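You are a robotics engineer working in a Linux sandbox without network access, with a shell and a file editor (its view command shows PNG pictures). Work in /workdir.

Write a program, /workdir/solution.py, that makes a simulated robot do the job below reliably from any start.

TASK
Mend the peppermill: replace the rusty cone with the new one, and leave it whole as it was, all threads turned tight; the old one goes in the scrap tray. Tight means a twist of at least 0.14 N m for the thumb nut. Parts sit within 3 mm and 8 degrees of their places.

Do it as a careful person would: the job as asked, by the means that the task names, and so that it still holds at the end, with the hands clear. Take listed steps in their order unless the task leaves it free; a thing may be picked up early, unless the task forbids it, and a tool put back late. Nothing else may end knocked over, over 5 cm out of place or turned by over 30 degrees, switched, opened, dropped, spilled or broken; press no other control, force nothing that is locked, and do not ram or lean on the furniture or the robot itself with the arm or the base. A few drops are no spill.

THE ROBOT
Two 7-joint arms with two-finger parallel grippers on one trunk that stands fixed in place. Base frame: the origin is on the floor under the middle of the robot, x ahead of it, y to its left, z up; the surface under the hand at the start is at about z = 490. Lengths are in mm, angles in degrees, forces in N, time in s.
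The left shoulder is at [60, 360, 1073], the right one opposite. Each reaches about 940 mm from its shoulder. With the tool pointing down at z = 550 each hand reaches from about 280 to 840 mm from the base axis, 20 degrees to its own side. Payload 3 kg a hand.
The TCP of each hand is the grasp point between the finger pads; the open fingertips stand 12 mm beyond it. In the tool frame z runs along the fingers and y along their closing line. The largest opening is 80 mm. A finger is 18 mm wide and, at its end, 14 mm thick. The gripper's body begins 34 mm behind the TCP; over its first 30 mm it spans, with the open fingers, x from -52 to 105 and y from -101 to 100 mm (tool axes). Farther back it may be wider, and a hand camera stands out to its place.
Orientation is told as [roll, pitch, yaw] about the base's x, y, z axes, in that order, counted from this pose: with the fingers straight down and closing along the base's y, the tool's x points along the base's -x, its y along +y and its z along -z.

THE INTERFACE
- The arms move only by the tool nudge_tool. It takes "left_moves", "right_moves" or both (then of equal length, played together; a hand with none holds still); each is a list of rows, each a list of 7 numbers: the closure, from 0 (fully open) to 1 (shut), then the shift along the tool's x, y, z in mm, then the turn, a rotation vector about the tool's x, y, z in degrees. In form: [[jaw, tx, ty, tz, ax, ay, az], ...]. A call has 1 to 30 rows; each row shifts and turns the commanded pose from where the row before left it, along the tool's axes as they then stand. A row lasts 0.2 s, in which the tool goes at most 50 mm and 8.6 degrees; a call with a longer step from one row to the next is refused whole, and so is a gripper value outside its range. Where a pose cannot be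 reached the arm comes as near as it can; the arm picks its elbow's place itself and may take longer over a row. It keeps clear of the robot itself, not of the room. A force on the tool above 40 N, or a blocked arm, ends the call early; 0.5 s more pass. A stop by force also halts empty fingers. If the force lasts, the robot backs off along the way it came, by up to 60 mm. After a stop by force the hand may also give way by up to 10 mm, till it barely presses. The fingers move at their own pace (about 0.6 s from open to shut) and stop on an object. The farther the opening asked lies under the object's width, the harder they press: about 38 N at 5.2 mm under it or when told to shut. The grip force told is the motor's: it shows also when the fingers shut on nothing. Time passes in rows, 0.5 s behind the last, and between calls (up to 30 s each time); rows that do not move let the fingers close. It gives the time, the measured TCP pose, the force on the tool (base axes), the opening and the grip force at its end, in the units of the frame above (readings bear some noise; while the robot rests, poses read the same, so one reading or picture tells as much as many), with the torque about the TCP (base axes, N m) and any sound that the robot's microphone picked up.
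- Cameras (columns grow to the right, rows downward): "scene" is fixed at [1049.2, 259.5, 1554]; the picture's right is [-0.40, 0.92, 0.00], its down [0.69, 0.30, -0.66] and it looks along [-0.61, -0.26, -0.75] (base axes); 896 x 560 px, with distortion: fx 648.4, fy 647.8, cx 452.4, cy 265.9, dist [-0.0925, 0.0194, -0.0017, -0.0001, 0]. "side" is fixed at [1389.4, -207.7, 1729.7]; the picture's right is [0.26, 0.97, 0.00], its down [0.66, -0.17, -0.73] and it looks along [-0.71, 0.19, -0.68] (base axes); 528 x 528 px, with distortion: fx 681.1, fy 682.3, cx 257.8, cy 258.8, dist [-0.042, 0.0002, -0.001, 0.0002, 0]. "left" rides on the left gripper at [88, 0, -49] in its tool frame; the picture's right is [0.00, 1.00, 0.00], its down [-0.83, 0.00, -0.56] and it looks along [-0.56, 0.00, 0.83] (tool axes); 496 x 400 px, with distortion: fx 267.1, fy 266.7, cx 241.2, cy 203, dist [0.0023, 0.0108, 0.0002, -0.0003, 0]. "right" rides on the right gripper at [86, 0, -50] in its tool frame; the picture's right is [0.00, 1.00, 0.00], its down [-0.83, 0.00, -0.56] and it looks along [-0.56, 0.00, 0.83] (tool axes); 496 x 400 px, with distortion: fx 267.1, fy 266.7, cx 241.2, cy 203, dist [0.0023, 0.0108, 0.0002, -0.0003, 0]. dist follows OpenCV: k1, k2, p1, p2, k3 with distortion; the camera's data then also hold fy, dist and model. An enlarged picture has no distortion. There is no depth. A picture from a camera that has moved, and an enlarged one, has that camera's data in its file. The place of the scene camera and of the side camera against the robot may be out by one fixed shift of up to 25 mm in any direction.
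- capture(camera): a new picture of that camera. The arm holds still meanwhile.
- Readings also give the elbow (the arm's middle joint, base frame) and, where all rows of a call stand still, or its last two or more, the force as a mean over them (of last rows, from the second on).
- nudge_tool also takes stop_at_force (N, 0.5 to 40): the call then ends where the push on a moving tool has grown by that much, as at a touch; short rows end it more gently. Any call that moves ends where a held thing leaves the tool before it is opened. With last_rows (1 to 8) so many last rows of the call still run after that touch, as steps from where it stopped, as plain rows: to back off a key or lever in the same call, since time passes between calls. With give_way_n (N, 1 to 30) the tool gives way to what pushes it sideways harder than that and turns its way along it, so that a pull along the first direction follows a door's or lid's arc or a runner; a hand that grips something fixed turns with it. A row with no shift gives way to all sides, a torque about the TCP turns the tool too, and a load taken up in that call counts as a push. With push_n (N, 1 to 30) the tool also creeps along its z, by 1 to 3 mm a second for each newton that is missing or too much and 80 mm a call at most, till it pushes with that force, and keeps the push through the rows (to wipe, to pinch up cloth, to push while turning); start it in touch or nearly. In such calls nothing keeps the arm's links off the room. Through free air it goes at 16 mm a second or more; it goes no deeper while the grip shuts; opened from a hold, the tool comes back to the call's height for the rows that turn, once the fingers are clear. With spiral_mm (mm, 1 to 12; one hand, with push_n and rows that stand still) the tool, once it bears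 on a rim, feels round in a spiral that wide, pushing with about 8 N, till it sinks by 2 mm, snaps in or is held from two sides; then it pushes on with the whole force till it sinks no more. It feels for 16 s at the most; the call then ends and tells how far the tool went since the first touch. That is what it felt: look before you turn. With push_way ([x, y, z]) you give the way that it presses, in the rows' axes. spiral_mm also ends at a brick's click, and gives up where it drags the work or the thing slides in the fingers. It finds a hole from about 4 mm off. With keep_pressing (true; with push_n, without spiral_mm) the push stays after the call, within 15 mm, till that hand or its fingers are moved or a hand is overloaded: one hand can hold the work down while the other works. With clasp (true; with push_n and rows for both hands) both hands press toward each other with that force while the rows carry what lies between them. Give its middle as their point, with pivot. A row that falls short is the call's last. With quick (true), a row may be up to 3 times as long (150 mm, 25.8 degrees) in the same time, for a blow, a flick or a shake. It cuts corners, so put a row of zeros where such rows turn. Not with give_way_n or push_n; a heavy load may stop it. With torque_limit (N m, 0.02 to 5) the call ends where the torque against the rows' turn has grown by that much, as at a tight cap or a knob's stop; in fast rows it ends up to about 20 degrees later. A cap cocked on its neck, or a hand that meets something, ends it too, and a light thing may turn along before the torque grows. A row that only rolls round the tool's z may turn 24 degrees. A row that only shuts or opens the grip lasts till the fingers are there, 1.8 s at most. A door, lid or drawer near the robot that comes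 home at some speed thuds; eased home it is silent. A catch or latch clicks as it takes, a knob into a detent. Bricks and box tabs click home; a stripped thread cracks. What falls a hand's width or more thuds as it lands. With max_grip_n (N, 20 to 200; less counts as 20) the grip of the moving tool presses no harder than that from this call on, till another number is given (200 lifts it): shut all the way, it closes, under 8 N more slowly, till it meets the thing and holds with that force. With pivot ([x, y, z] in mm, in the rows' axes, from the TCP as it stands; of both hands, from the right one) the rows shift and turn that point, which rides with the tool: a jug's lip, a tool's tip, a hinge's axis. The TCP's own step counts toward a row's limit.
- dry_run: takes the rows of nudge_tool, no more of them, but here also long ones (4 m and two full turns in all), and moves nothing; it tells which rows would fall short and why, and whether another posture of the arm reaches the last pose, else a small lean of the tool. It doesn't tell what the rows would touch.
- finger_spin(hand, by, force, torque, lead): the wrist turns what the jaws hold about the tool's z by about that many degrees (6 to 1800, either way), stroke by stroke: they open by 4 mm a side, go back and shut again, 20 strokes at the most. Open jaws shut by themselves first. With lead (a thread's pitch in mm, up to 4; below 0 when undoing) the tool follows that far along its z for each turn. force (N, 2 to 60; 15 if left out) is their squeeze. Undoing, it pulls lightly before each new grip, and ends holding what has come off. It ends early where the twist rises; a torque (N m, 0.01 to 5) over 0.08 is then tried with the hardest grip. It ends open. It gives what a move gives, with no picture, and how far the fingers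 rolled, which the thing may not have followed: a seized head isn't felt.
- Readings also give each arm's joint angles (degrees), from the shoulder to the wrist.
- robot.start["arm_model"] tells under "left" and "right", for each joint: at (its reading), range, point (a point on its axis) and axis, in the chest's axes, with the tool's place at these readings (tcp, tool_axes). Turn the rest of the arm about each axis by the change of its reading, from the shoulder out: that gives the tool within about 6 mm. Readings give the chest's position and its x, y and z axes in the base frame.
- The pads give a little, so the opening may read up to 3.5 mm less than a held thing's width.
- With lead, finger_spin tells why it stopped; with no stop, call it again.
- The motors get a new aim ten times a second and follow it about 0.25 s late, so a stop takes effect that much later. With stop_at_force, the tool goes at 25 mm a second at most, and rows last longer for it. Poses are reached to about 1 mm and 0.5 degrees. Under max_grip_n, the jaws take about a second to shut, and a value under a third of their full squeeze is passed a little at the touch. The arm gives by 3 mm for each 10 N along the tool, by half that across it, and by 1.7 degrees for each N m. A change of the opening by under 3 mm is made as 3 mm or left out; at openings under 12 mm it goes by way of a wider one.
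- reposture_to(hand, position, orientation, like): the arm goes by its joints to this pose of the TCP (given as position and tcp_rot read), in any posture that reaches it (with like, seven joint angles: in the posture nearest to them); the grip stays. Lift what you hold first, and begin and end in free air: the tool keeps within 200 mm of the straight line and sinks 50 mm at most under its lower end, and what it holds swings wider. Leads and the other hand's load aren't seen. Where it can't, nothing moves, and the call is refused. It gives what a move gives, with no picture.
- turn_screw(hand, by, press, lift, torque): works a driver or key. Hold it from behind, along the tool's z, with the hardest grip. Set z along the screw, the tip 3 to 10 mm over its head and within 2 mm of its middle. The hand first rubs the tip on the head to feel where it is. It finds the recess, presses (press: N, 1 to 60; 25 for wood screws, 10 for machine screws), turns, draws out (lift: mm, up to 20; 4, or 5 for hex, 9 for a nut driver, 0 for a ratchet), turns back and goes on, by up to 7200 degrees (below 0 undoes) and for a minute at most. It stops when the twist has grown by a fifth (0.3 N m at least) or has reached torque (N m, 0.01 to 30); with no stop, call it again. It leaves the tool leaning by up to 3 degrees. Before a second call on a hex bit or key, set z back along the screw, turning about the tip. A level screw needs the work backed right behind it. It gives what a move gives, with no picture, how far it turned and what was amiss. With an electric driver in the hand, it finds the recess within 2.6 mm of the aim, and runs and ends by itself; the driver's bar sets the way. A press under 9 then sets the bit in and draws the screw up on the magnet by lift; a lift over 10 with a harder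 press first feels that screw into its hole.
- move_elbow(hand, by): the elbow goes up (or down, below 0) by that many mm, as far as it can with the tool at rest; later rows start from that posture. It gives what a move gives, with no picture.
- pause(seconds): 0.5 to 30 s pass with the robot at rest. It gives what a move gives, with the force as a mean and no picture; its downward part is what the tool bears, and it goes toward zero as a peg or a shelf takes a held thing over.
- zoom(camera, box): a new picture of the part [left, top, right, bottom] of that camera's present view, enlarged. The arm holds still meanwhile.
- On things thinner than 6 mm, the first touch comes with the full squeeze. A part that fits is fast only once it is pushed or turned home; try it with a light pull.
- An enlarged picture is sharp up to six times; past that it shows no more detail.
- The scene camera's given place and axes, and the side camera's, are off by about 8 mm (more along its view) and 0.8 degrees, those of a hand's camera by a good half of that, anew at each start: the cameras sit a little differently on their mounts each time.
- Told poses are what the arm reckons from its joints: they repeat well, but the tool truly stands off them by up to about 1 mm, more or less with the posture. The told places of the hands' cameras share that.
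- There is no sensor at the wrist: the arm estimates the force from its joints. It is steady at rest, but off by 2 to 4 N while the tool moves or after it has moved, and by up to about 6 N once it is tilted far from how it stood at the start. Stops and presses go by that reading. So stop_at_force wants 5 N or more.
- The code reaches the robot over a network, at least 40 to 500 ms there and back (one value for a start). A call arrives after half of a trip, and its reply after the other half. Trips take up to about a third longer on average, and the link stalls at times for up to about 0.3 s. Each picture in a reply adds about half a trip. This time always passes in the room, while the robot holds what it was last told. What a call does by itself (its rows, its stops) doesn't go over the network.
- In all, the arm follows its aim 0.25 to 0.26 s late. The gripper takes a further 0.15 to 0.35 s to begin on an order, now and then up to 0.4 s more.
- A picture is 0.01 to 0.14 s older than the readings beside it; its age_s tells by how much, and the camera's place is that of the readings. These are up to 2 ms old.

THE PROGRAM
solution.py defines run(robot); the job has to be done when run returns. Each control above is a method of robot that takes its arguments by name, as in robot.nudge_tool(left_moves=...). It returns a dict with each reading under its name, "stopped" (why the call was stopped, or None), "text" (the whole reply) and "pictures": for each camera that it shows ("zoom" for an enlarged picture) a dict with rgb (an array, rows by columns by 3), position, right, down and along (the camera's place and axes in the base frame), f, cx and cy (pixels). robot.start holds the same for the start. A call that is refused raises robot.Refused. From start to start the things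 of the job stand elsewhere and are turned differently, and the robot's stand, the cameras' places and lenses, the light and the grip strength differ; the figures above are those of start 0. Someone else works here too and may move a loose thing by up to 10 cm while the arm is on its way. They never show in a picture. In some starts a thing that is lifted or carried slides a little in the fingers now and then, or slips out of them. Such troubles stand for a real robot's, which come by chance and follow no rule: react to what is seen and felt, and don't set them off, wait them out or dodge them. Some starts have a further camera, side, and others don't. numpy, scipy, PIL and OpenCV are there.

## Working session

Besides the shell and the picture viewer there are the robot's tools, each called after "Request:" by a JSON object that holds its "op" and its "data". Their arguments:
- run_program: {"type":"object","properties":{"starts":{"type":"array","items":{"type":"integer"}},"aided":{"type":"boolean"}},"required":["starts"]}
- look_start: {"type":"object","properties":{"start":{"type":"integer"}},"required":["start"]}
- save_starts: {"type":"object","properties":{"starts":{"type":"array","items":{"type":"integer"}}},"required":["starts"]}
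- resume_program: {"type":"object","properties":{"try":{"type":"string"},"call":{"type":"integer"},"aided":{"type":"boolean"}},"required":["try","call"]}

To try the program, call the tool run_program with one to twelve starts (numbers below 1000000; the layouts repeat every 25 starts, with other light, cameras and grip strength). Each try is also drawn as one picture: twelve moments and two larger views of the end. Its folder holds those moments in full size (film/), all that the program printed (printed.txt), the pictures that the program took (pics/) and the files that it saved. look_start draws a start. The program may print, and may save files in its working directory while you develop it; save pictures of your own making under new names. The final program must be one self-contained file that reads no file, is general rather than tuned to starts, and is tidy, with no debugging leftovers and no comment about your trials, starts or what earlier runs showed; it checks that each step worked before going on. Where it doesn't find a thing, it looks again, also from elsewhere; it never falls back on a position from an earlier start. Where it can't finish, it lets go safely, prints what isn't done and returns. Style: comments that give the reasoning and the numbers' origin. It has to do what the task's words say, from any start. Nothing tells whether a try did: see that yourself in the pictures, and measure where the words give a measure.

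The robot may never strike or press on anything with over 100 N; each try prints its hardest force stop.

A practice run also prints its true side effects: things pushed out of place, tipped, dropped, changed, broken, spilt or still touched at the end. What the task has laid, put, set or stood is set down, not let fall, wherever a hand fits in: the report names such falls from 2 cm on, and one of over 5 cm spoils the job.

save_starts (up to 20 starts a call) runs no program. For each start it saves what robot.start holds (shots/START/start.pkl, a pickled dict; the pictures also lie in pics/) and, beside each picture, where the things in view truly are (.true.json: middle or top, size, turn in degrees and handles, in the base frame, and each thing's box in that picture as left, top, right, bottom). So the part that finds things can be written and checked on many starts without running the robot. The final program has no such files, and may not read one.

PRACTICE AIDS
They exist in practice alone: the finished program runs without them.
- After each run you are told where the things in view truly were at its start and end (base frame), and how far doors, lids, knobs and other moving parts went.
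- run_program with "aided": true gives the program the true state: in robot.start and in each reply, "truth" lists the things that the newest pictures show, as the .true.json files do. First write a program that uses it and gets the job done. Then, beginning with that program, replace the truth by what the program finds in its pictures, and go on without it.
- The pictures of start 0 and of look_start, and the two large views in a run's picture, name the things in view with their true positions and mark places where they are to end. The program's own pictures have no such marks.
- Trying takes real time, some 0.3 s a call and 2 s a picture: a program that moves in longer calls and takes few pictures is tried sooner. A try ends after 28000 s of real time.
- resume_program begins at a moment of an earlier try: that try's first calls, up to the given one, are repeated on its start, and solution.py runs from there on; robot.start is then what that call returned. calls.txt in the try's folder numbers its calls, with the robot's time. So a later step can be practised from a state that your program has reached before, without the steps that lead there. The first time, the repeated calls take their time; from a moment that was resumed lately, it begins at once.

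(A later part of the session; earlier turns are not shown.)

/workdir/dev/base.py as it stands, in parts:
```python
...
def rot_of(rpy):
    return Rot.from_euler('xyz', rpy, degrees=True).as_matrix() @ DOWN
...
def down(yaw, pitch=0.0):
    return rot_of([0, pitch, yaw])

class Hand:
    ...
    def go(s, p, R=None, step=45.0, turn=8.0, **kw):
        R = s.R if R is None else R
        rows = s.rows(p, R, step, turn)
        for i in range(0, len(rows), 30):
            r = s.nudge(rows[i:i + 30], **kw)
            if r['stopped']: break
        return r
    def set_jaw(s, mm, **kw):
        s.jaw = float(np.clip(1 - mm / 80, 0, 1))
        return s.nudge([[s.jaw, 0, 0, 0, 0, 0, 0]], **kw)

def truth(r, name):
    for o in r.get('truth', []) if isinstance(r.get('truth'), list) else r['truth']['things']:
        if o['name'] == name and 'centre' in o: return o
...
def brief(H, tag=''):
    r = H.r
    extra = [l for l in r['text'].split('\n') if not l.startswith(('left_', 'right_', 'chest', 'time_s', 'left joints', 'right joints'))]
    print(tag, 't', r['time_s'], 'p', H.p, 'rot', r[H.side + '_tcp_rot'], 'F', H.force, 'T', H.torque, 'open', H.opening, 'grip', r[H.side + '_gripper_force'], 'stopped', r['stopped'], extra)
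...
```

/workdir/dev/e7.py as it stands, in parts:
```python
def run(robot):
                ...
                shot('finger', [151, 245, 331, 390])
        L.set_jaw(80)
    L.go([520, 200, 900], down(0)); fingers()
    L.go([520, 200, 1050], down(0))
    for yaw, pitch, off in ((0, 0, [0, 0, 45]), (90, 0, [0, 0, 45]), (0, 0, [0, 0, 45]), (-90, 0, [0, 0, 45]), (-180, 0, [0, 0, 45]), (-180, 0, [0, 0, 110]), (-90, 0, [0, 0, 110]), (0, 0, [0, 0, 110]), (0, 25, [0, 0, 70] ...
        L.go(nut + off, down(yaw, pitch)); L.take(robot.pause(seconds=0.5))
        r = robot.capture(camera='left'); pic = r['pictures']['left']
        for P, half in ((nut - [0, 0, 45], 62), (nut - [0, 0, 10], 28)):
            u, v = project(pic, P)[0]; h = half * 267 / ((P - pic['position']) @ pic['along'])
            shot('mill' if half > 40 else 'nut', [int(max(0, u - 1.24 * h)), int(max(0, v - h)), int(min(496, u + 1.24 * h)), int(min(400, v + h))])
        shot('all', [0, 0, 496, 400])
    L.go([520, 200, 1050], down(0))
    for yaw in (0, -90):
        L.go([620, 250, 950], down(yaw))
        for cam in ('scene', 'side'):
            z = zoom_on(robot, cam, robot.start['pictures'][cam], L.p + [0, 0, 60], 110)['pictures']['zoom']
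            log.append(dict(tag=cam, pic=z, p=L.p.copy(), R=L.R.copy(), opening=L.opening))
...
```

View /tmp/ma.png

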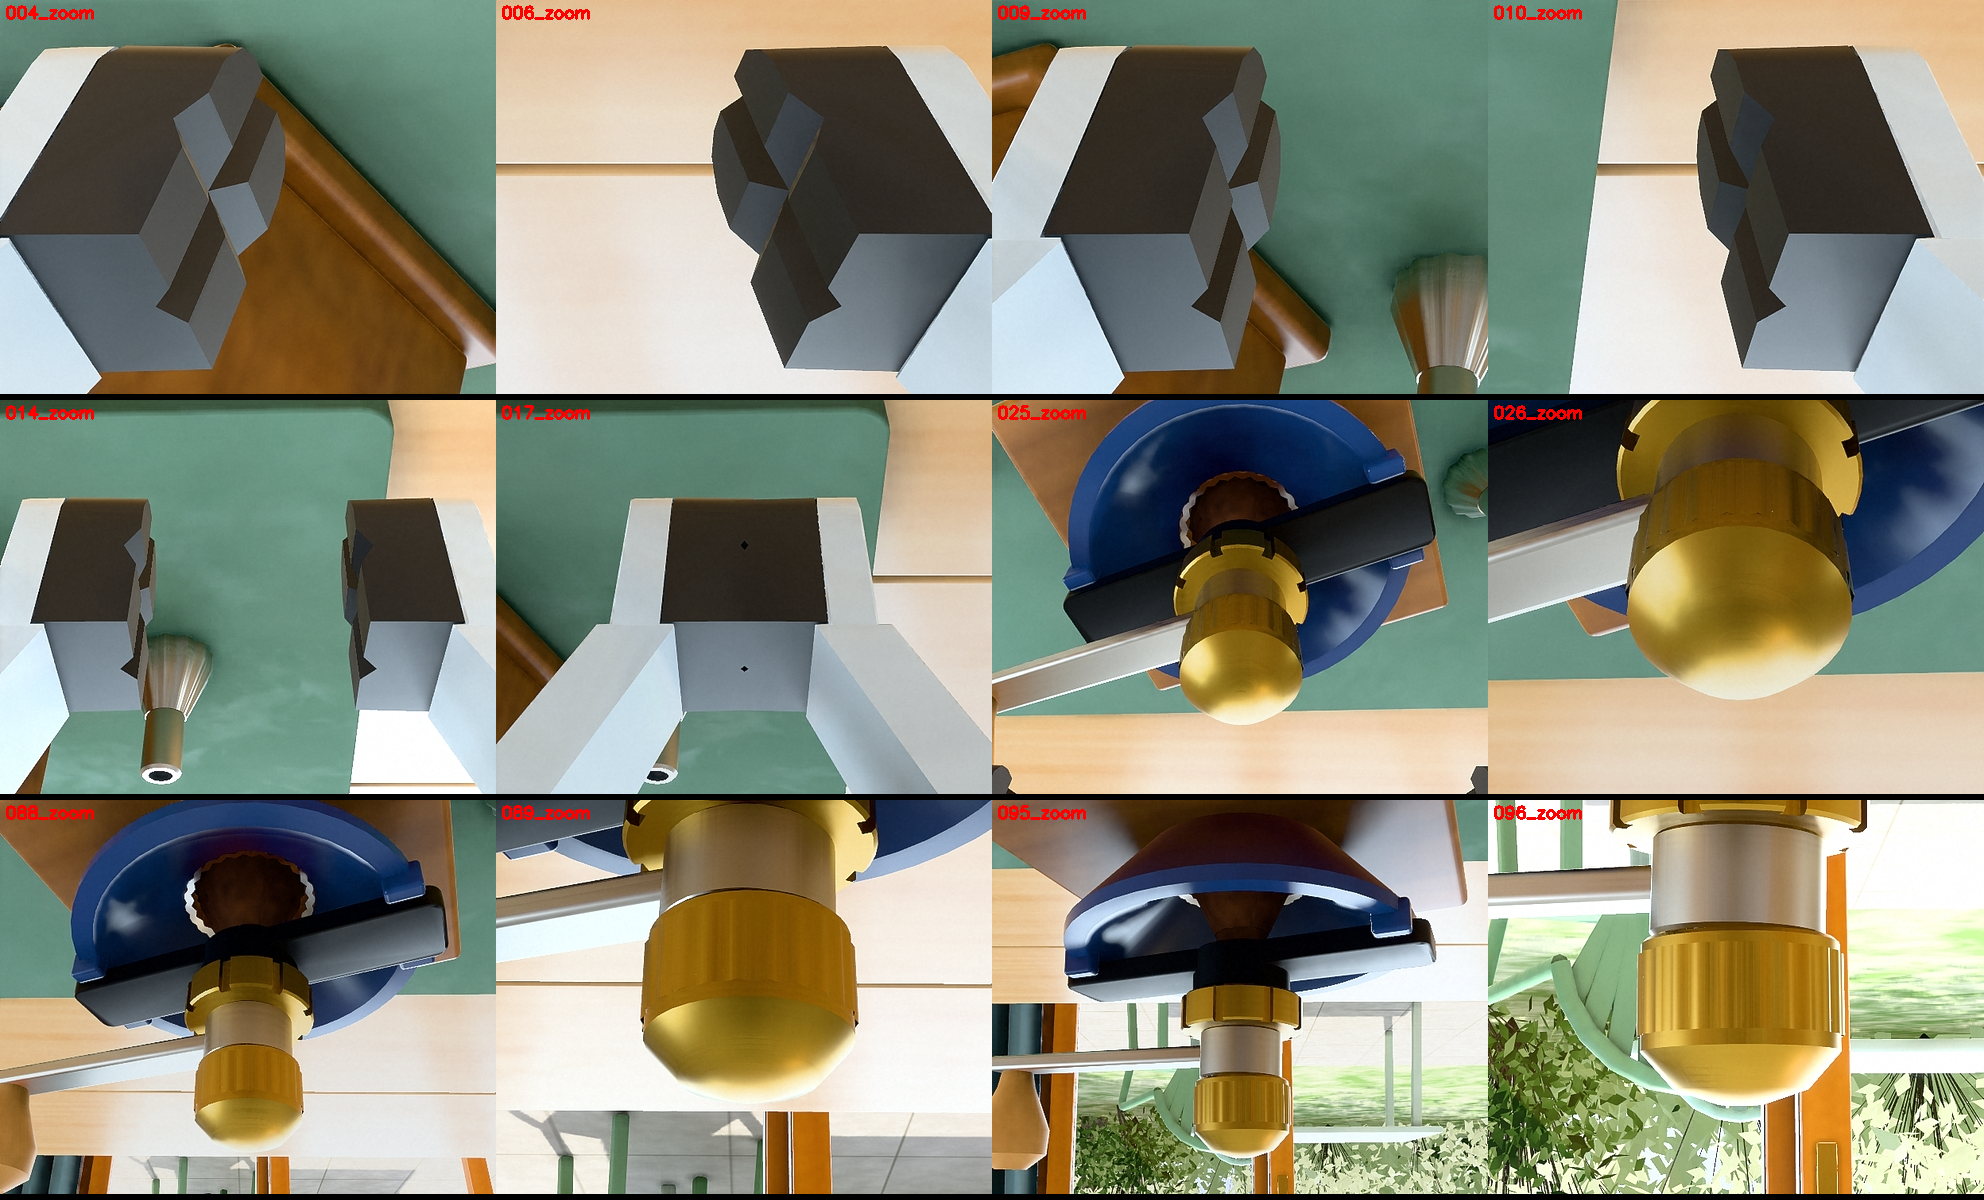

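View /tmp/m.png

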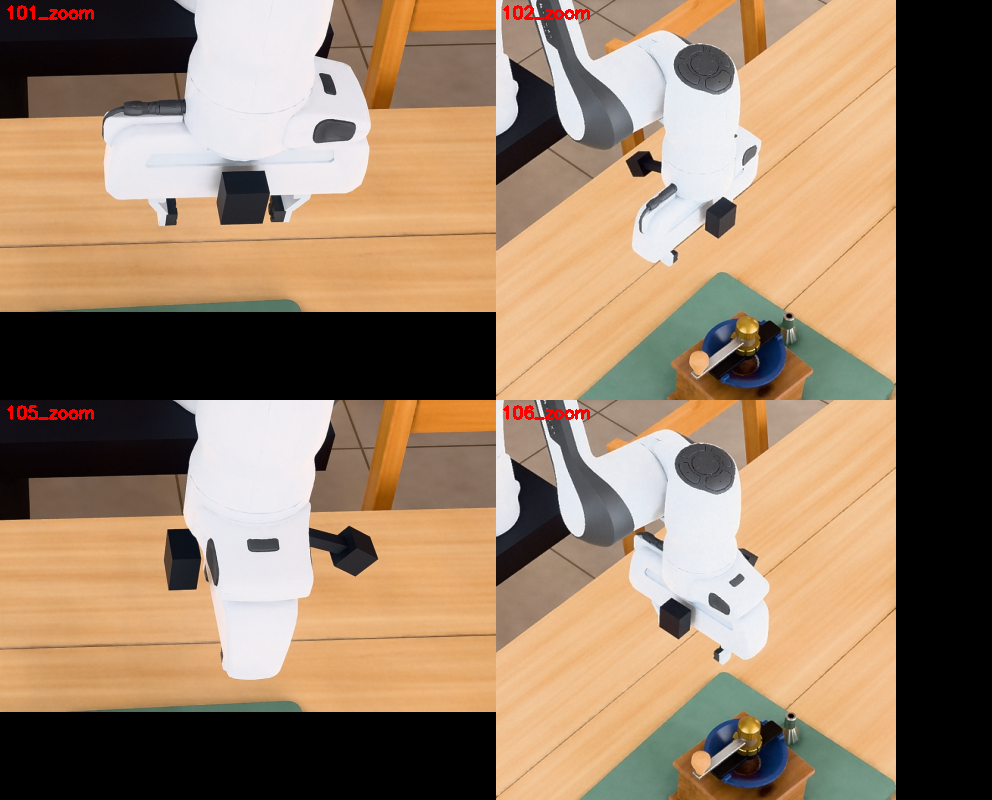

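```bash
cd /workdir && cat > dev/meas.py <<'E'
import pickle, sys, cv2, numpy as np
from scipy.spatial.transform import Rotation as Rot
from scipy.optimize import least_squares
from scipy.ndimage import map_coordinates
def cam(pic, m):
    A = np.array([pic['right'], pic['down'], pic['along']])
    return pic['position'] + A.T @ m[:3], Rot.from_rotvec(m[3:6], degrees=True).as_matrix() @ A
def proj(pic, m, P):
    p, A = cam(pic, m); d = (np.atleast_2d(P) - p) @ A.T
    return np.stack([pic['cx'] + pic['f'] * d[:, 0] / d[:, 2], pic['cy'] + pic['f'] * d[:, 1] / d[:, 2]], -1)
def back(pic, m, uv, n, c):
    p, A = cam(pic, m); uv = np.atleast_2d(uv)
    d = np.c_[(uv[:, 0] - pic['cx']) / pic['f'], (uv[:, 1] - pic['cy']) / pic['f'], np.ones(len(uv))] @ A
    n = np.array(n, float)
    return p + d * ((c - p @ n) / (d @ n))[:, None]
def blue(rgb):
    f = rgb.astype(float) + 6
    return ((f[..., 2] > 1.3 * f[..., 1]) & (f[..., 2] > 1.6 * f[..., 0]))
def edges(rgb, uv, nrm, rad):
    g = cv2.GaussianBlur(rgb.astype(np.float32), (0, 0), 0.8)
    t = np.arange(-rad - 1, rad + 1.01, 0.5)
    xy = uv[:, None] + nrm[:, None] * t[None, :, None]
    prof = np.stack([map_coordinates(g[..., c], [xy[..., 1], xy[..., 0]], order=1, mode='nearest') for c in range(3)], -1)
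    d = np.linalg.norm(prof[:, 2:] - prof[:, :-2], axis=-1); t = t[1:-1]
    k = np.clip(d[:, 1:-1].argmax(1) + 1, 1, len(t) - 2); i = np.arange(len(uv))
    a, b, c = d[i, k - 1], d[i, k], d[i, k + 1]
    off = t[k] + 0.5 * np.clip(0.5 * (a - c) / np.minimum(a - 2 * b + c, -1e-6), -1, 1)
    ok = (b > 4) & (uv[:, 0] > 3) & (uv[:, 1] > 3) & (uv[:, 0] < rgb.shape[1] - 4) & (uv[:, 1] < rgb.shape[0] - 4)
    return uv + nrm * off[:, None], ok
def circle(c, r, a):
    return np.stack([c[0] + r * np.cos(a), c[1] + r * np.sin(a), np.full(len(a), c[2])], -1)
if __name__ == '__main__':
  for run, ax in (('009_start0', [722, 48]), ('009_start3', [767, 181])):
    log = pickle.load(open(f'runs/{run}/log.pkl', 'rb'))
    V = [e for e in log if e['tag'] == 'mill'][:9]
    a = np.radians(np.arange(0, 360, 3.))
    x = np.r_[np.zeros(6), ax, 902, 52, 898]
    def pts(x, e):
        p, A = cam(e['pic'], x[:6]); d = p[:2] - x[6:8]
        near = (np.cos(a) * d[0] + np.sin(a) * d[1]) > x[9]
        P = circle([x[6], x[7], x[8]], x[9], a); P[near, 2] = x[10]
        return P
    obs = []
    for e in V:
        m = cv2.morphologyEx(blue(e['pic']['rgb']).astype(np.uint8), cv2.MORPH_OPEN, np.ones((3, 3)))
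        ys, xs = np.nonzero(m); h = cv2.convexHull(np.c_[xs, ys].astype(np.int32))[:, 0].astype(float)
        obs.append(h[(h[:, 0] > 2) & (h[:, 1] > 2) & (h[:, 0] < m.shape[1] - 3) & (h[:, 1] < m.shape[0] - 3)])
    def f0(y):
        x[:8] = y
        return np.concatenate([np.linalg.norm(back(e['pic'], y[:6], h, [0, 0, 1], 901)[:, :2] - y[6:8], axis=1) - 52 for e, h in zip(V, obs)] + [y[3:6] * 3])
    x[:8] = least_squares(f0, x[:8].copy(), loss='cauchy', f_scale=0.7).x
    print(x.round(2))
    for rad in (6, 4, 2, 2):
        O = []
        for e in V:
            P = pts(x, e); uv = proj(e['pic'], x, P); t = proj(e['pic'], x, P + 0.01 * np.c_[-np.sin(a), np.cos(a), 0 * a]) - uv
            n = np.c_[t[:, 1], -t[:, 0]] / np.linalg.norm(t, axis=1)[:, None]
            q, ok = edges(e['pic']['rgb'], uv, n, rad); O.append((q, n, ok))
        def f(y): return np.concatenate([(((proj(e['pic'], y, pts(y, e)) - q) * n).sum(1))[ok] for e, (q, n, ok) in zip(V, O)])
        s = least_squares(f, x, loss='cauchy', f_scale=0.5); x = s.x
        print(x.round(2), np.median(abs(s.fun)).round(2))
    pickle.dump(x, open(f'dev/cal_{run}.pkl', 'wb'))
    ims = []
    for e in V:
        im = e['pic']['rgb'][:, :, ::-1].copy()
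        for u in proj(e['pic'], x, pts(x, e)): cv2.circle(im, tuple(np.round(u).astype(int)), 1, (0, 0, 255), -1)
        c = np.zeros((400, 496, 3), np.uint8); c[:im.shape[0], :im.shape[1]] = im[:400, :496]; ims.append(c)
    cv2.imwrite('/tmp/m.png', np.vstack([np.hstack(ims[i:i + 3]) for i in (0, 3, 6)]))
E
python3 dev/meas.py
```

```text
[ 1.2000e-01  7.6700e+00  8.6000e+00  2.0000e-02  6.0000e-02 -1.7000e-01
  7.2148e+02  4.8410e+01  9.0200e+02  5.2000e+01  8.9800e+02]
[ 2.4000e-01  7.2900e+00  9.2400e+00  4.0000e-02  1.0000e-01 -2.6000e-01
  7.2151e+02  4.8350e+01  9.0070e+02  5.1990e+01  8.9714e+02] 0.31
[ 2.2000e-01  7.3600e+00  9.2300e+00  2.0000e-02  9.0000e-02 -2.9000e-01
  7.2151e+02  4.8350e+01  9.0075e+02  5.1980e+01  8.9696e+02] 0.28
[ 2.2000e-01  7.3200e+00  9.2600e+00  3.0000e-02  9.0000e-02 -2.8000e-01
  7.2151e+02  4.8350e+01  9.0071e+02  5.1990e+01  8.9702e+02] 0.27
[ 2.3000e-01  7.3400e+00  9.2600e+00  2.0000e-02  1.0000e-01 -2.8000e-01
  7.2151e+02  4.8350e+01  9.0072e+02  5.1980e+01  8.9700e+02] 0.27
[ 1.1700e+00  2.6300e+00 -3.8100e+00  1.2000e-01  3.3000e-01 -5.8000e-01
  7.6756e+02  1.8092e+02  9.0200e+02  5.2000e+01  8.9800e+02]
[ 1.5200e+00  3.0200e+00 -3.8500e+00  1.4000e-01  4.4000e-01 -6.7000e-01
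  7.6759e+02  1.8091e+02  9.0247e+02  5.1850e+01  8.9819e+02] 0.33
[ 1.5000e+00  3.0000e+00 -3.9200e+00  1.5000e-01  4.3000e-01 -6.6000e-01
  7.6759e+02  1.8091e+02  9.0249e+02  5.1860e+01  8.9818e+02] 0.31
[ 1.4900e+00  2.9500e+00 -3.9400e+00  1.6000e-01  4.3000e-01 -6.7000e-01
  7.6758e+02  1.8091e+02  9.0244e+02  5.1870e+01  8.9806e+02] 0.3
[ 1.4800e+00  2.9500e+00 -3.9500e+00  1.6000e-01  4.3000e-01 -6.7000e-01
  7.6759e+02  1.8091e+02  9.0245e+02  5.1870e+01  8.9806e+02] 0.3
```

View /tmp/m.png

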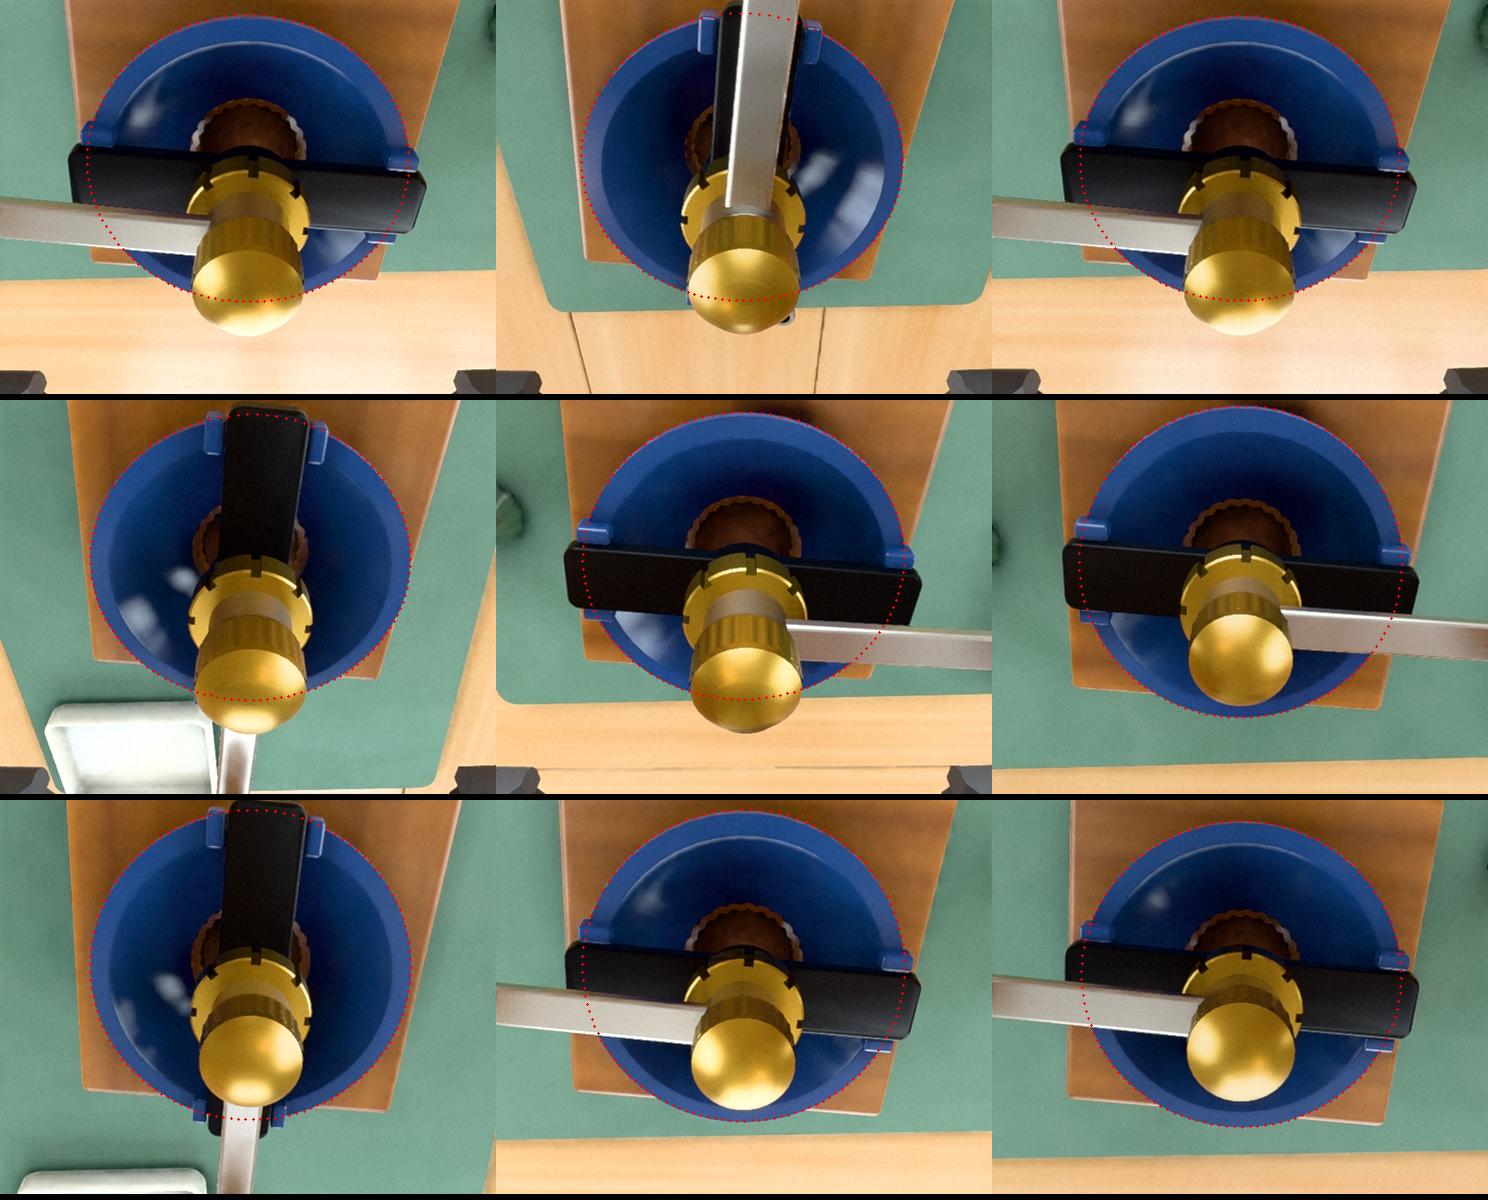

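```bash
cd /workdir && cat > dev/meas2.py <<'E'
import sys; sys.path.insert(0, 'dev')
from meas import *
np.set_printoptions(suppress=True, linewidth=150)
def load(run):
    log = pickle.load(open(f'runs/{run}/log.pkl', 'rb')); x = pickle.load(open(f'dev/cal_{run}.pkl', 'rb'))
    m = x[:6].copy(); dz = 902 - (x[8] + x[10] + 4) / 2      # put the rim at its true height
    m[:3] += np.array([0, 0.562, -0.827]) * dz
    return log, m, x
def ortho(pic, m, O, U, V, ur, vr, s):
    u = np.arange(ur[0], ur[1], 1 / s); v = np.arange(vr[1], vr[0], -1 / s)
    P = np.array(O) + u[None, :, None] * np.array(U) + v[:, None, None] * np.array(V)
    uv = proj(pic, m, P.reshape(-1, 3)).reshape(len(v), len(u), 2).astype(np.float32)
    im = cv2.remap(pic['rgb'][:, :, ::-1], uv[..., 0], uv[..., 1], cv2.INTER_CUBIC)
    g = im.copy(); st = 2 if s >= 12 else 5 if s > 5 else 10
    for a in range(int(np.ceil(ur[0] / st)) * st, int(ur[1]), st):
        X = int(round((a - ur[0]) * s)); cv2.line(g, (X, 0), (X, g.shape[0]), (0, 0, 255), 1); cv2.putText(im, str(a), (X + 1, 10), 0, .33, (0, 0, 255)); cv2.putText(g, str(a), (X + 1, 10), 0, .33, (0, 0, 255))
    for a in range(int(np.ceil(vr[0] / st)) * st, int(vr[1]), st):
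        Y = int(round((vr[1] - a) * s)); cv2.line(g, (0, Y), (g.shape[1], Y), (0, 0, 255), 1); cv2.putText(im, str(a), (0, Y - 1), 0, .33, (0, 0, 255)); cv2.putText(g, str(a), (0, Y - 1), 0, .33, (0, 0, 255))
    return cv2.addWeighted(im, .7, g, .3, 0)
if __name__ == '__main__':
    for run in ('009_start0', '009_start3'):
        log, m, x = load(run); print(m.round(2))
        F = [e for e in log if e['tag'] == 'finger']
        def totool(e, P): return (P - e['p']) @ e['R']
        # scan lines on the plane x = 9 of the tool
        for e in F:
            n = e['R'][:, 0]
            for sgn in (-1, 1):
                w = max(e['opening'], 0) / 2
                def scan(A, B):
                    t = np.linspace(0, 1, 600)[:, None]; Q = np.array(A) * (1 - t) + np.array(B) * t
                    uv = proj(e['pic'], m, e['p'] + Q @ e['R'].T)
                    if (uv < 0).any() or (uv[:, 0] > 495).any() or (uv[:,1] > e['pic']['rgb'].shape[0]-1).any(): return None
                    g = cv2.GaussianBlur(e['pic']['rgb'].astype(np.float32).mean(2), (0, 0), 1)
                    p = map_coordinates(g, [uv[:, 1], uv[:, 0]], order=1); d = abs(np.gradient(cv2.GaussianBlur(p[:, None], (0, 0), 4)[:, 0]))
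                    return Q[d.argmax()]
                tip = scan([9, sgn * (w + 4), 8], [9, sgn * (w + 4), 15]); bk = scan([9, sgn * (w + 4), -11], [9, sgn * (w + 4), -3])
                bot = scan([9, sgn * (w + 4), -22], [9, sgn * (w + 4), -14])
                o1 = scan([9, sgn * (w + 4), 7], [9, sgn * (w + 10), 7]); o2 = scan([9, sgn * (w + 4), -3], [9, sgn * (w + 10), -3])
                if tip is None: continue
                print(e['opening'], sgn, 'tip z', tip[2].round(2), 'back z', bk[2].round(2), 'bot', None if bot is None else bot[2].round(2), 'outer', [None if o is None else round(abs(o[1]) - w, 2) for o in (o1, o2)])
    log, m, x = load('009_start0')
    N = [e for e in log if e['tag'] == 'nut']; M = [e for e in log if e['tag'] == 'mill']; A = [e for e in log if e['tag'] == 'all']
    O = [x[6], x[7], 0]
    a = ortho(N[10]['pic'], m, O, [0, 1, 0], [0, 0, 1], (-24, 24), (918, 966), 14)
    yaw = np.radians(-69.3); U = [np.cos(yaw), np.sin(yaw), 0]; V = [-np.sin(yaw), np.cos(yaw), 0]
    b = ortho(A[10]['pic'], m, O, U, [0, 0, 1], (-20, 104), (878, 974), 7)
    c = ortho(A[5]['pic'], m, O + np.array([0, 0, 864]), U, V, (-84, 84), (-84, 84), 4)
    d = ortho(M[6]['pic'], m, O + np.array([0, 0, 907]), U, V, (-62, 62), (-48, 48), 7)
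    cv2.imwrite('/tmp/m.png', np.vstack([np.hstack([a, b]), np.hstack([c, d])]))
E
python3 dev/meas2.py
```

```text
[ 0.23  7.98  8.32  0.02  0.1  -0.28]
23.9 -1 tip z 8.53 back z -6.35 bot None outer [np.float64(8.99), np.float64(9.02)]
23.9 1 tip z 8.36 back z -6.51 bot None outer [np.float64(9.75), np.float64(9.69)]
0.0 -1 tip z 8.42 back z -6.42 bot None outer [np.float64(7.89), np.float64(7.9)]
0.0 1 tip z 8.47 back z -6.45 bot None outer [np.float64(8.68), np.float64(8.62)]
[ 1.48  2.81 -3.74  0.16  0.43 -0.67]
24.0 -1 tip z 9.55 back z -5.16 bot -15.26 outer [np.float64(9.05), np.float64(9.06)]
24.0 1 tip z 9.47 back z -5.32 bot -14.65 outer [np.float64(9.6), np.float64(9.53)]
0.0 -1 tip z 9.53 back z -5.23 bot -21.0 outer [np.float64(7.96), np.float64(7.92)]
0.0 1 tip z 9.48 back z -5.3 bot -21.35 outer [np.float64(8.58), np.float64(8.58)]
```

View /tmp/m.png

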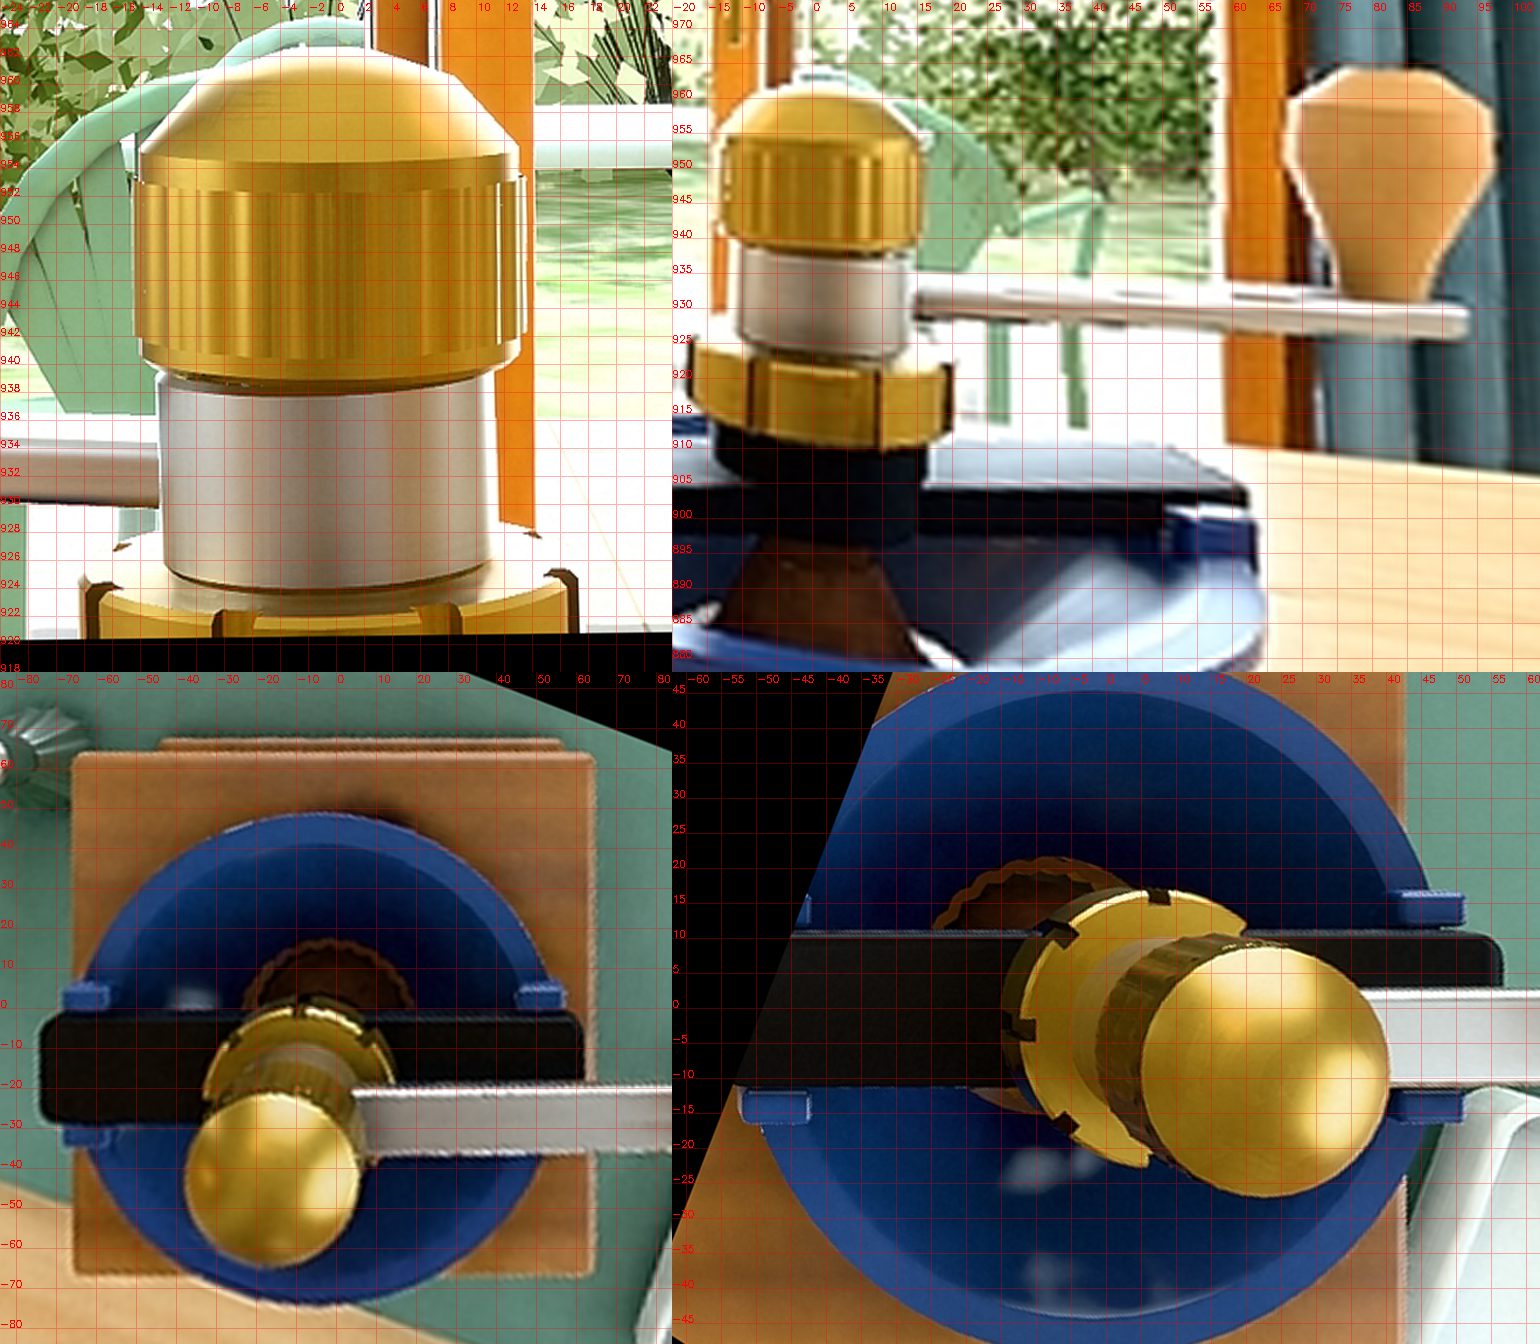

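```bash
cd /workdir && grep -h -o '"name": "dining table[^}]*' shots/*/pics/*.true.json | cut -c1-120 | sort | uniq -c | head; cat > dev/e8.py <<'E'
def run(robot):
    L = Hand(robot, 'left'); Rr = Hand(robot, 'right')
    cone = np.array(truth(robot.start, 'new cone')['centre'])
    log = []
    def shot(tag, box, H=L):
        z = robot.zoom(camera=H.side, box=box)
        log.append(dict(tag=tag, pic=z['pictures']['zoom'], p=np.array(z['left_position']), R=rot_of(z['left_tcp_rot']), opening=L.opening, truth=z.get('truth')))
    def at(tag, P, half):
        cp = L.p + L.R @ [88, 0, -49]; al = L.R @ [-.562, 0, .827]; dn = L.R @ [-.827, 0, -.562]; rt = L.R[:, 1]
        d = P - cp; z = d @ al; u = 241 + 267 * (d @ rt) / z; v = 203 + 267 * (d @ dn) / z; h = half * 267 / z
        shot(tag, [int(max(0, u - 1.24 * h)), int(max(0, v - h)), int(min(496, u + 1.24 * h)), int(min(400, v + h))])
    # the right camera looks along +y at the left hand
    Rr.go([450, -250, 1050], down(90, -56)); brief(Rr, 'right')
    L.go([450, 80, 1060], down(0)); L.set_jaw(30); shot('hand', [120, 60, 370, 260], Rr)
    L.go([450, 80, 1060], down(-90)); shot('hand', [120, 60, 370, 260], Rr)
    L.set_jaw(80); shot('hand', [120, 60, 370, 260], Rr)
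    Rr.go([450, -300, 1150], down(0))
    for yaw, off in ((0, [0, 0, 250]), (0, [60, 0, 130]), (0, [0, 0, 130]), (-90, [0, 20, 110]), (-90, [0, 20, 70])):
        L.go(cone + off, down(yaw)); shot('all', [0, 0, 496, 400]); at('cone', cone, 36)
    L.go(cone + [-100, 60, 150], down(0))
    L.go(cone + [-100, 60, 100], down(0, -30)); at('cone', cone, 36)
    L.go(cone + [-100, 60, 200], down(0))
    pickle.dump(log, open('log.pkl', 'wb'))
E
cat dev/base.py dev/e8.py > solution.py
```

```text
(no output)
```

Request:
{"op": "run_program", "data": {"starts": [0,4,10,16], "aided": true}}

```text
start 0: the program crashed; ended at 10 s after 4 calls; force stops 0; side effects: none; picture: runs/010_start0/film.png
truly, at the start (base frame, mm): peppermill middle [718.0, 46.0, 866.0], turned -69.0 degrees; new cone middle [739.0, 168.0, 806.0], turned -175.0 degrees; mill bridge middle [722.0, 48.0, 908.0], turned -69.0 degrees; setting wheel middle [722.0, 48.0, 921.0], turned -69.0 degrees; mill crank middle [736.0, 10.0, 946.0], turned -69.0 degrees; thumb nut middle [722.0, 48.0, 951.0], turned -69.0 degrees; rusty cone middle [722.0, 48.0, 894.0], turned -69.0 degrees; scrap tray top [683.0, -125.0, 788.0], turned -89.0 degrees; scrap tray middle [683.0, -125.0, 795.0], turned -89.0 degrees
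truly, at the end (base frame, mm): peppermill middle [718.0, 46.0, 866.0], turned -69.0 degrees; new cone middle [739.0, 168.0, 806.0], turned -175.0 degrees; mill bridge middle [722.0, 48.0, 908.0], turned -69.0 degrees; setting wheel middle [722.0, 48.0, 921.0], turned -69.0 degrees; mill crank middle [736.0, 10.0, 946.0], turned -69.0 degrees; thumb nut middle [722.0, 48.0, 951.0], turned -69.0 degrees; rusty cone middle [722.0, 48.0, 894.0], turned -69.0 degrees; scrap tray top [683.0, -125.0, 788.0], turned -89.0 degrees; scrap tray middle [683.0, -125.0, 795.0], turned -89.0 degrees; green work board middle [754.0, 35.0, 777.0], turned -89.0 degrees
right t 3.5 p [ 449.7 -249.9 1049.7] rot [-0.5, -56.2, 90.6] F [ 0.1  2.  -0.4] T [-0.2   0.14  0.11] open 80.1 grip 0.0 stopped None []
Traceback (most recent call last):
  File "solution.py", line 81, in run
    L.go([450, 80, 1060], down(0)); L.set_jaw(30); shot('hand', [120, 60, 370, 260], Rr)
                                                   ~~~~^^^^^^^^^^^^^^^^^^^^^^^^^^^^^^^^^
  File "solution.py", line 74, in shot
    log.append(dict(tag=tag, pic=z['pictures']['zoom'], p=np.array(z['left_position']), R=rot_of(z['left_tcp_rot']), opening=L.opening, truth=z.get('truth')))
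                                                                   ~^^^^^^^^^^^^^^^^^
KeyError: 'left_position'

start 4: the program crashed; ended at 8 s after 4 calls; force stops 0; side effects: none; picture: runs/010_start4/film.png
truly, at the start (base frame, mm): peppermill middle [792.0, 163.0, 866.0], turned -89.0 degrees; new cone middle [829.0, 389.0, 782.0], turned -2.0 degrees; mill bridge middle [796.0, 164.0, 908.0], turned -89.0 degrees; setting wheel middle [796.0, 164.0, 921.0], turned -89.0 degrees; mill crank middle [797.0, 123.0, 945.0], turned -89.0 degrees; thumb nut middle [796.0, 164.0, 951.0], turned -89.0 degrees; rusty cone middle [796.0, 164.0, 894.0], turned -89.0 degrees; scrap tray top [775.0, -28.0, 788.0], turned -90.0 degrees; scrap tray middle [775.0, -28.0, 795.0], turned -90.0 degrees
truly, at the end (base frame, mm): peppermill middle [792.0, 163.0, 866.0], turned -89.0 degrees; new cone middle [829.0, 389.0, 782.0], turned -2.0 degrees; mill bridge middle [796.0, 164.0, 908.0], turned -89.0 degrees; setting wheel middle [796.0, 164.0, 921.0], turned -89.0 degrees; mill crank middle [797.0, 123.0, 945.0], turned -89.0 degrees; thumb nut middle [796.0, 164.0, 951.0], turned -89.0 degrees; rusty cone middle [796.0, 164.0, 894.0], turned -89.0 degrees; scrap tray top [775.0, -28.0, 788.0], turned -90.0 degrees; scrap tray middle [775.0, -28.0, 795.0], turned -90.0 degrees
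right t 3.2 p [ 450.1 -249.5 1050.1] rot [-0.5, -56.4, 90.2] F [-0.8 -2.4  1.7] T [-0.01  0.03 -0.31] open 80.1 grip 0.0 stopped None []
Traceback (most recent call last):
  File "solution.py", line 81, in run
    L.go([450, 80, 1060], down(0)); L.set_jaw(30); shot('hand', [120, 60, 370, 260], Rr)
                                                   ~~~~^^^^^^^^^^^^^^^^^^^^^^^^^^^^^^^^^
  File "solution.py", line 74, in shot
    log.append(dict(tag=tag, pic=z['pictures']['zoom'], p=np.array(z['left_position']), R=rot_of(z['left_tcp_rot']), opening=L.opening, truth=z.get('truth')))
                                                                   ~^^^^^^^^^^^^^^^^^
KeyError: 'left_position'

start 10: the program crashed; ended at 6 s after 4 calls; force stops 0; side effects: none; picture: runs/010_start10/film.png
truly, at the start (base frame, mm): peppermill middle [731.0, 78.0, 866.0], turned -92.0 degrees; new cone middle [741.0, 366.0, 782.0], turned 141.0 degrees; mill bridge middle [736.0, 78.0, 908.0], turned -92.0 degrees; setting wheel middle [736.0, 78.0, 921.0], turned -92.0 degrees; mill crank middle [734.0, 38.0, 946.0], turned -92.0 degrees; thumb nut middle [736.0, 78.0, 951.0], turned -92.0 degrees; rusty cone middle [736.0, 78.0, 894.0], turned -92.0 degrees; scrap tray top [678.0, -46.0, 788.0], turned -92.0 degrees; scrap tray middle [678.0, -46.0, 795.0], turned -92.0 degrees
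truly, at the end (base frame, mm): peppermill middle [731.0, 78.0, 866.0], turned -92.0 degrees; new cone middle [741.0, 366.0, 782.0], turned 141.0 degrees; mill bridge middle [736.0, 78.0, 908.0], turned -92.0 degrees; setting wheel middle [736.0, 78.0, 921.0], turned -92.0 degrees; mill crank middle [734.0, 38.0, 946.0], turned -92.0 degrees; thumb nut middle [736.0, 78.0, 951.0], turned -92.0 degrees; rusty cone middle [736.0, 78.0, 894.0], turned -92.0 degrees; scrap tray top [678.0, -46.0, 788.0], turned -92.0 degrees; scrap tray middle [678.0, -46.0, 795.0], turned -92.0 degrees; green work board middle [759.0, 109.0, 777.0], turned -92.0 degrees
right t 3.2 p [ 450.1 -250.2 1050.3] rot [-0.5, -56.1, 90.6] F [ 0.6 -0.5  0.6] T [-0.09 -0.08  0.3 ] open 80.0 grip 0.1 stopped None []
Traceback (most recent call last):
  File "solution.py", line 81, in run
    L.go([450, 80, 1060], down(0)); L.set_jaw(30); shot('hand', [120, 60, 370, 260], Rr)
                                                   ~~~~^^^^^^^^^^^^^^^^^^^^^^^^^^^^^^^^^
  File "solution.py", line 74, in shot
    log.append(dict(tag=tag, pic=z['pictures']['zoom'], p=np.array(z['left_position']), R=rot_of(z['left_tcp_rot']), opening=L.opening, truth=z.get('truth')))
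                                                                   ~^^^^^^^^^^^^^^^^^
KeyError: 'left_position'

start 16: the program crashed; ended at 9 s after 4 calls; force stops 0; side effects: none; picture: runs/010_start16/film.png
truly, at the start (base frame, mm): peppermill middle [652.0, 98.0, 866.0], turned -69.0 degrees; new cone middle [701.0, 288.0, 806.0], turned -97.0 degrees; mill bridge middle [656.0, 100.0, 908.0], turned -69.0 degrees; setting wheel middle [656.0, 100.0, 921.0], turned -69.0 degrees; mill crank middle [670.0, 62.0, 946.0], turned -69.0 degrees; thumb nut middle [656.0, 100.0, 951.0], turned -69.0 degrees; rusty cone middle [656.0, 100.0, 894.0], turned -69.0 degrees; scrap tray top [625.0, -78.0, 788.0], turned -90.0 degrees; scrap tray middle [625.0, -78.0, 795.0], turned -90.0 degrees
truly, at the end (base frame, mm): peppermill middle [652.0, 98.0, 866.0], turned -69.0 degrees; new cone middle [701.0, 288.0, 806.0], turned -97.0 degrees; mill bridge middle [656.0, 100.0, 908.0], turned -69.0 degrees; setting wheel middle [656.0, 100.0, 921.0], turned -69.0 degrees; mill crank middle [670.0, 62.0, 946.0], turned -69.0 degrees; thumb nut middle [656.0, 100.0, 951.0], turned -69.0 degrees; rusty cone middle [656.0, 100.0, 894.0], turned -69.0 degrees; scrap tray top [625.0, -78.0, 788.0], turned -90.0 degrees; scrap tray middle [625.0, -78.0, 795.0], turned -90.0 degrees; green work board middle [700.0, 80.0, 777.0], turned -90.0 degrees
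right t 3.5 p [ 450.  -249.9 1050.1] rot [-0.5, -56.2, 90.5] F [ 0.1 -2.1  2.9] T [-0.31  0.2   0.16] open 79.9 grip 0.0 stopped None []
Traceback (most recent call last):
  File "solution.py", line 81, in run
    L.go([450, 80, 1060], down(0)); L.set_jaw(30); shot('hand', [120, 60, 370, 260], Rr)
                                                   ~~~~^^^^^^^^^^^^^^^^^^^^^^^^^^^^^^^^^
  File "solution.py", line 74, in shot
    log.append(dict(tag=tag, pic=z['pictures']['zoom'], p=np.array(z['left_position']), R=rot_of(z['left_tcp_rot']), opening=L.opening, truth=z.get('truth')))
                                                                   ~^^^^^^^^^^^^^^^^^
KeyError: 'left_position'
```

```bash
cd /workdir; ls runs/010_start0/pics | grep png | tr '\n' ' '; cat > /tmp/v.py <<'E'
import sys; sys.path.insert(0, 'dev')
from meas2 import *
def pad(im):
    c = np.zeros((400, 496, 3), np.uint8); c[:im.shape[0], :im.shape[1]] = im[:400, :496, ::-1]; return c
rows = []
for s in (0, 4, 10):
    log = pickle.load(open(f'runs/010_start{s}/log.pkl', 'rb'))
    A = [e for e in log if e['tag'] == 'all']; C = [e for e in log if e['tag'] == 'cone']
    rows.append(np.hstack([pad(e['pic']['rgb']) for e in (A[0], C[1], C[3], C[5])]))
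cv2.imwrite('/tmp/m.png', np.vstack(rows))
log = pickle.load(open(f'runs/010_start16/log.pkl', 'rb'))
H = [e for e in log if e['tag'] == 'hand']
cv2.imwrite('/tmp/ma.png', np.hstack([ortho(e['pic'], np.zeros(6), e['p'], [1, 0, 0], [0, 0, 1], (-120, 120), (-30, 150), 3.5) for e in (H[0], H[2])]))
E
python3 /tmp/v.py
```

```text
000_left.png 000_right.png 000_scene.png 000_side.png 005_zoom.png Traceback (most recent call last):
  File "/tmp/v.py", line 7, in <module>
    log = pickle.load(open(f'runs/010_start{s}/log.pkl', 'rb'))
                      ~~~~^^^^^^^^^^^^^^^^^^^^^^^^^^^^^^^^^^^^
FileNotFoundError: [Errno 2] No such file or directory: 'runs/010_start0/log.pkl'
```

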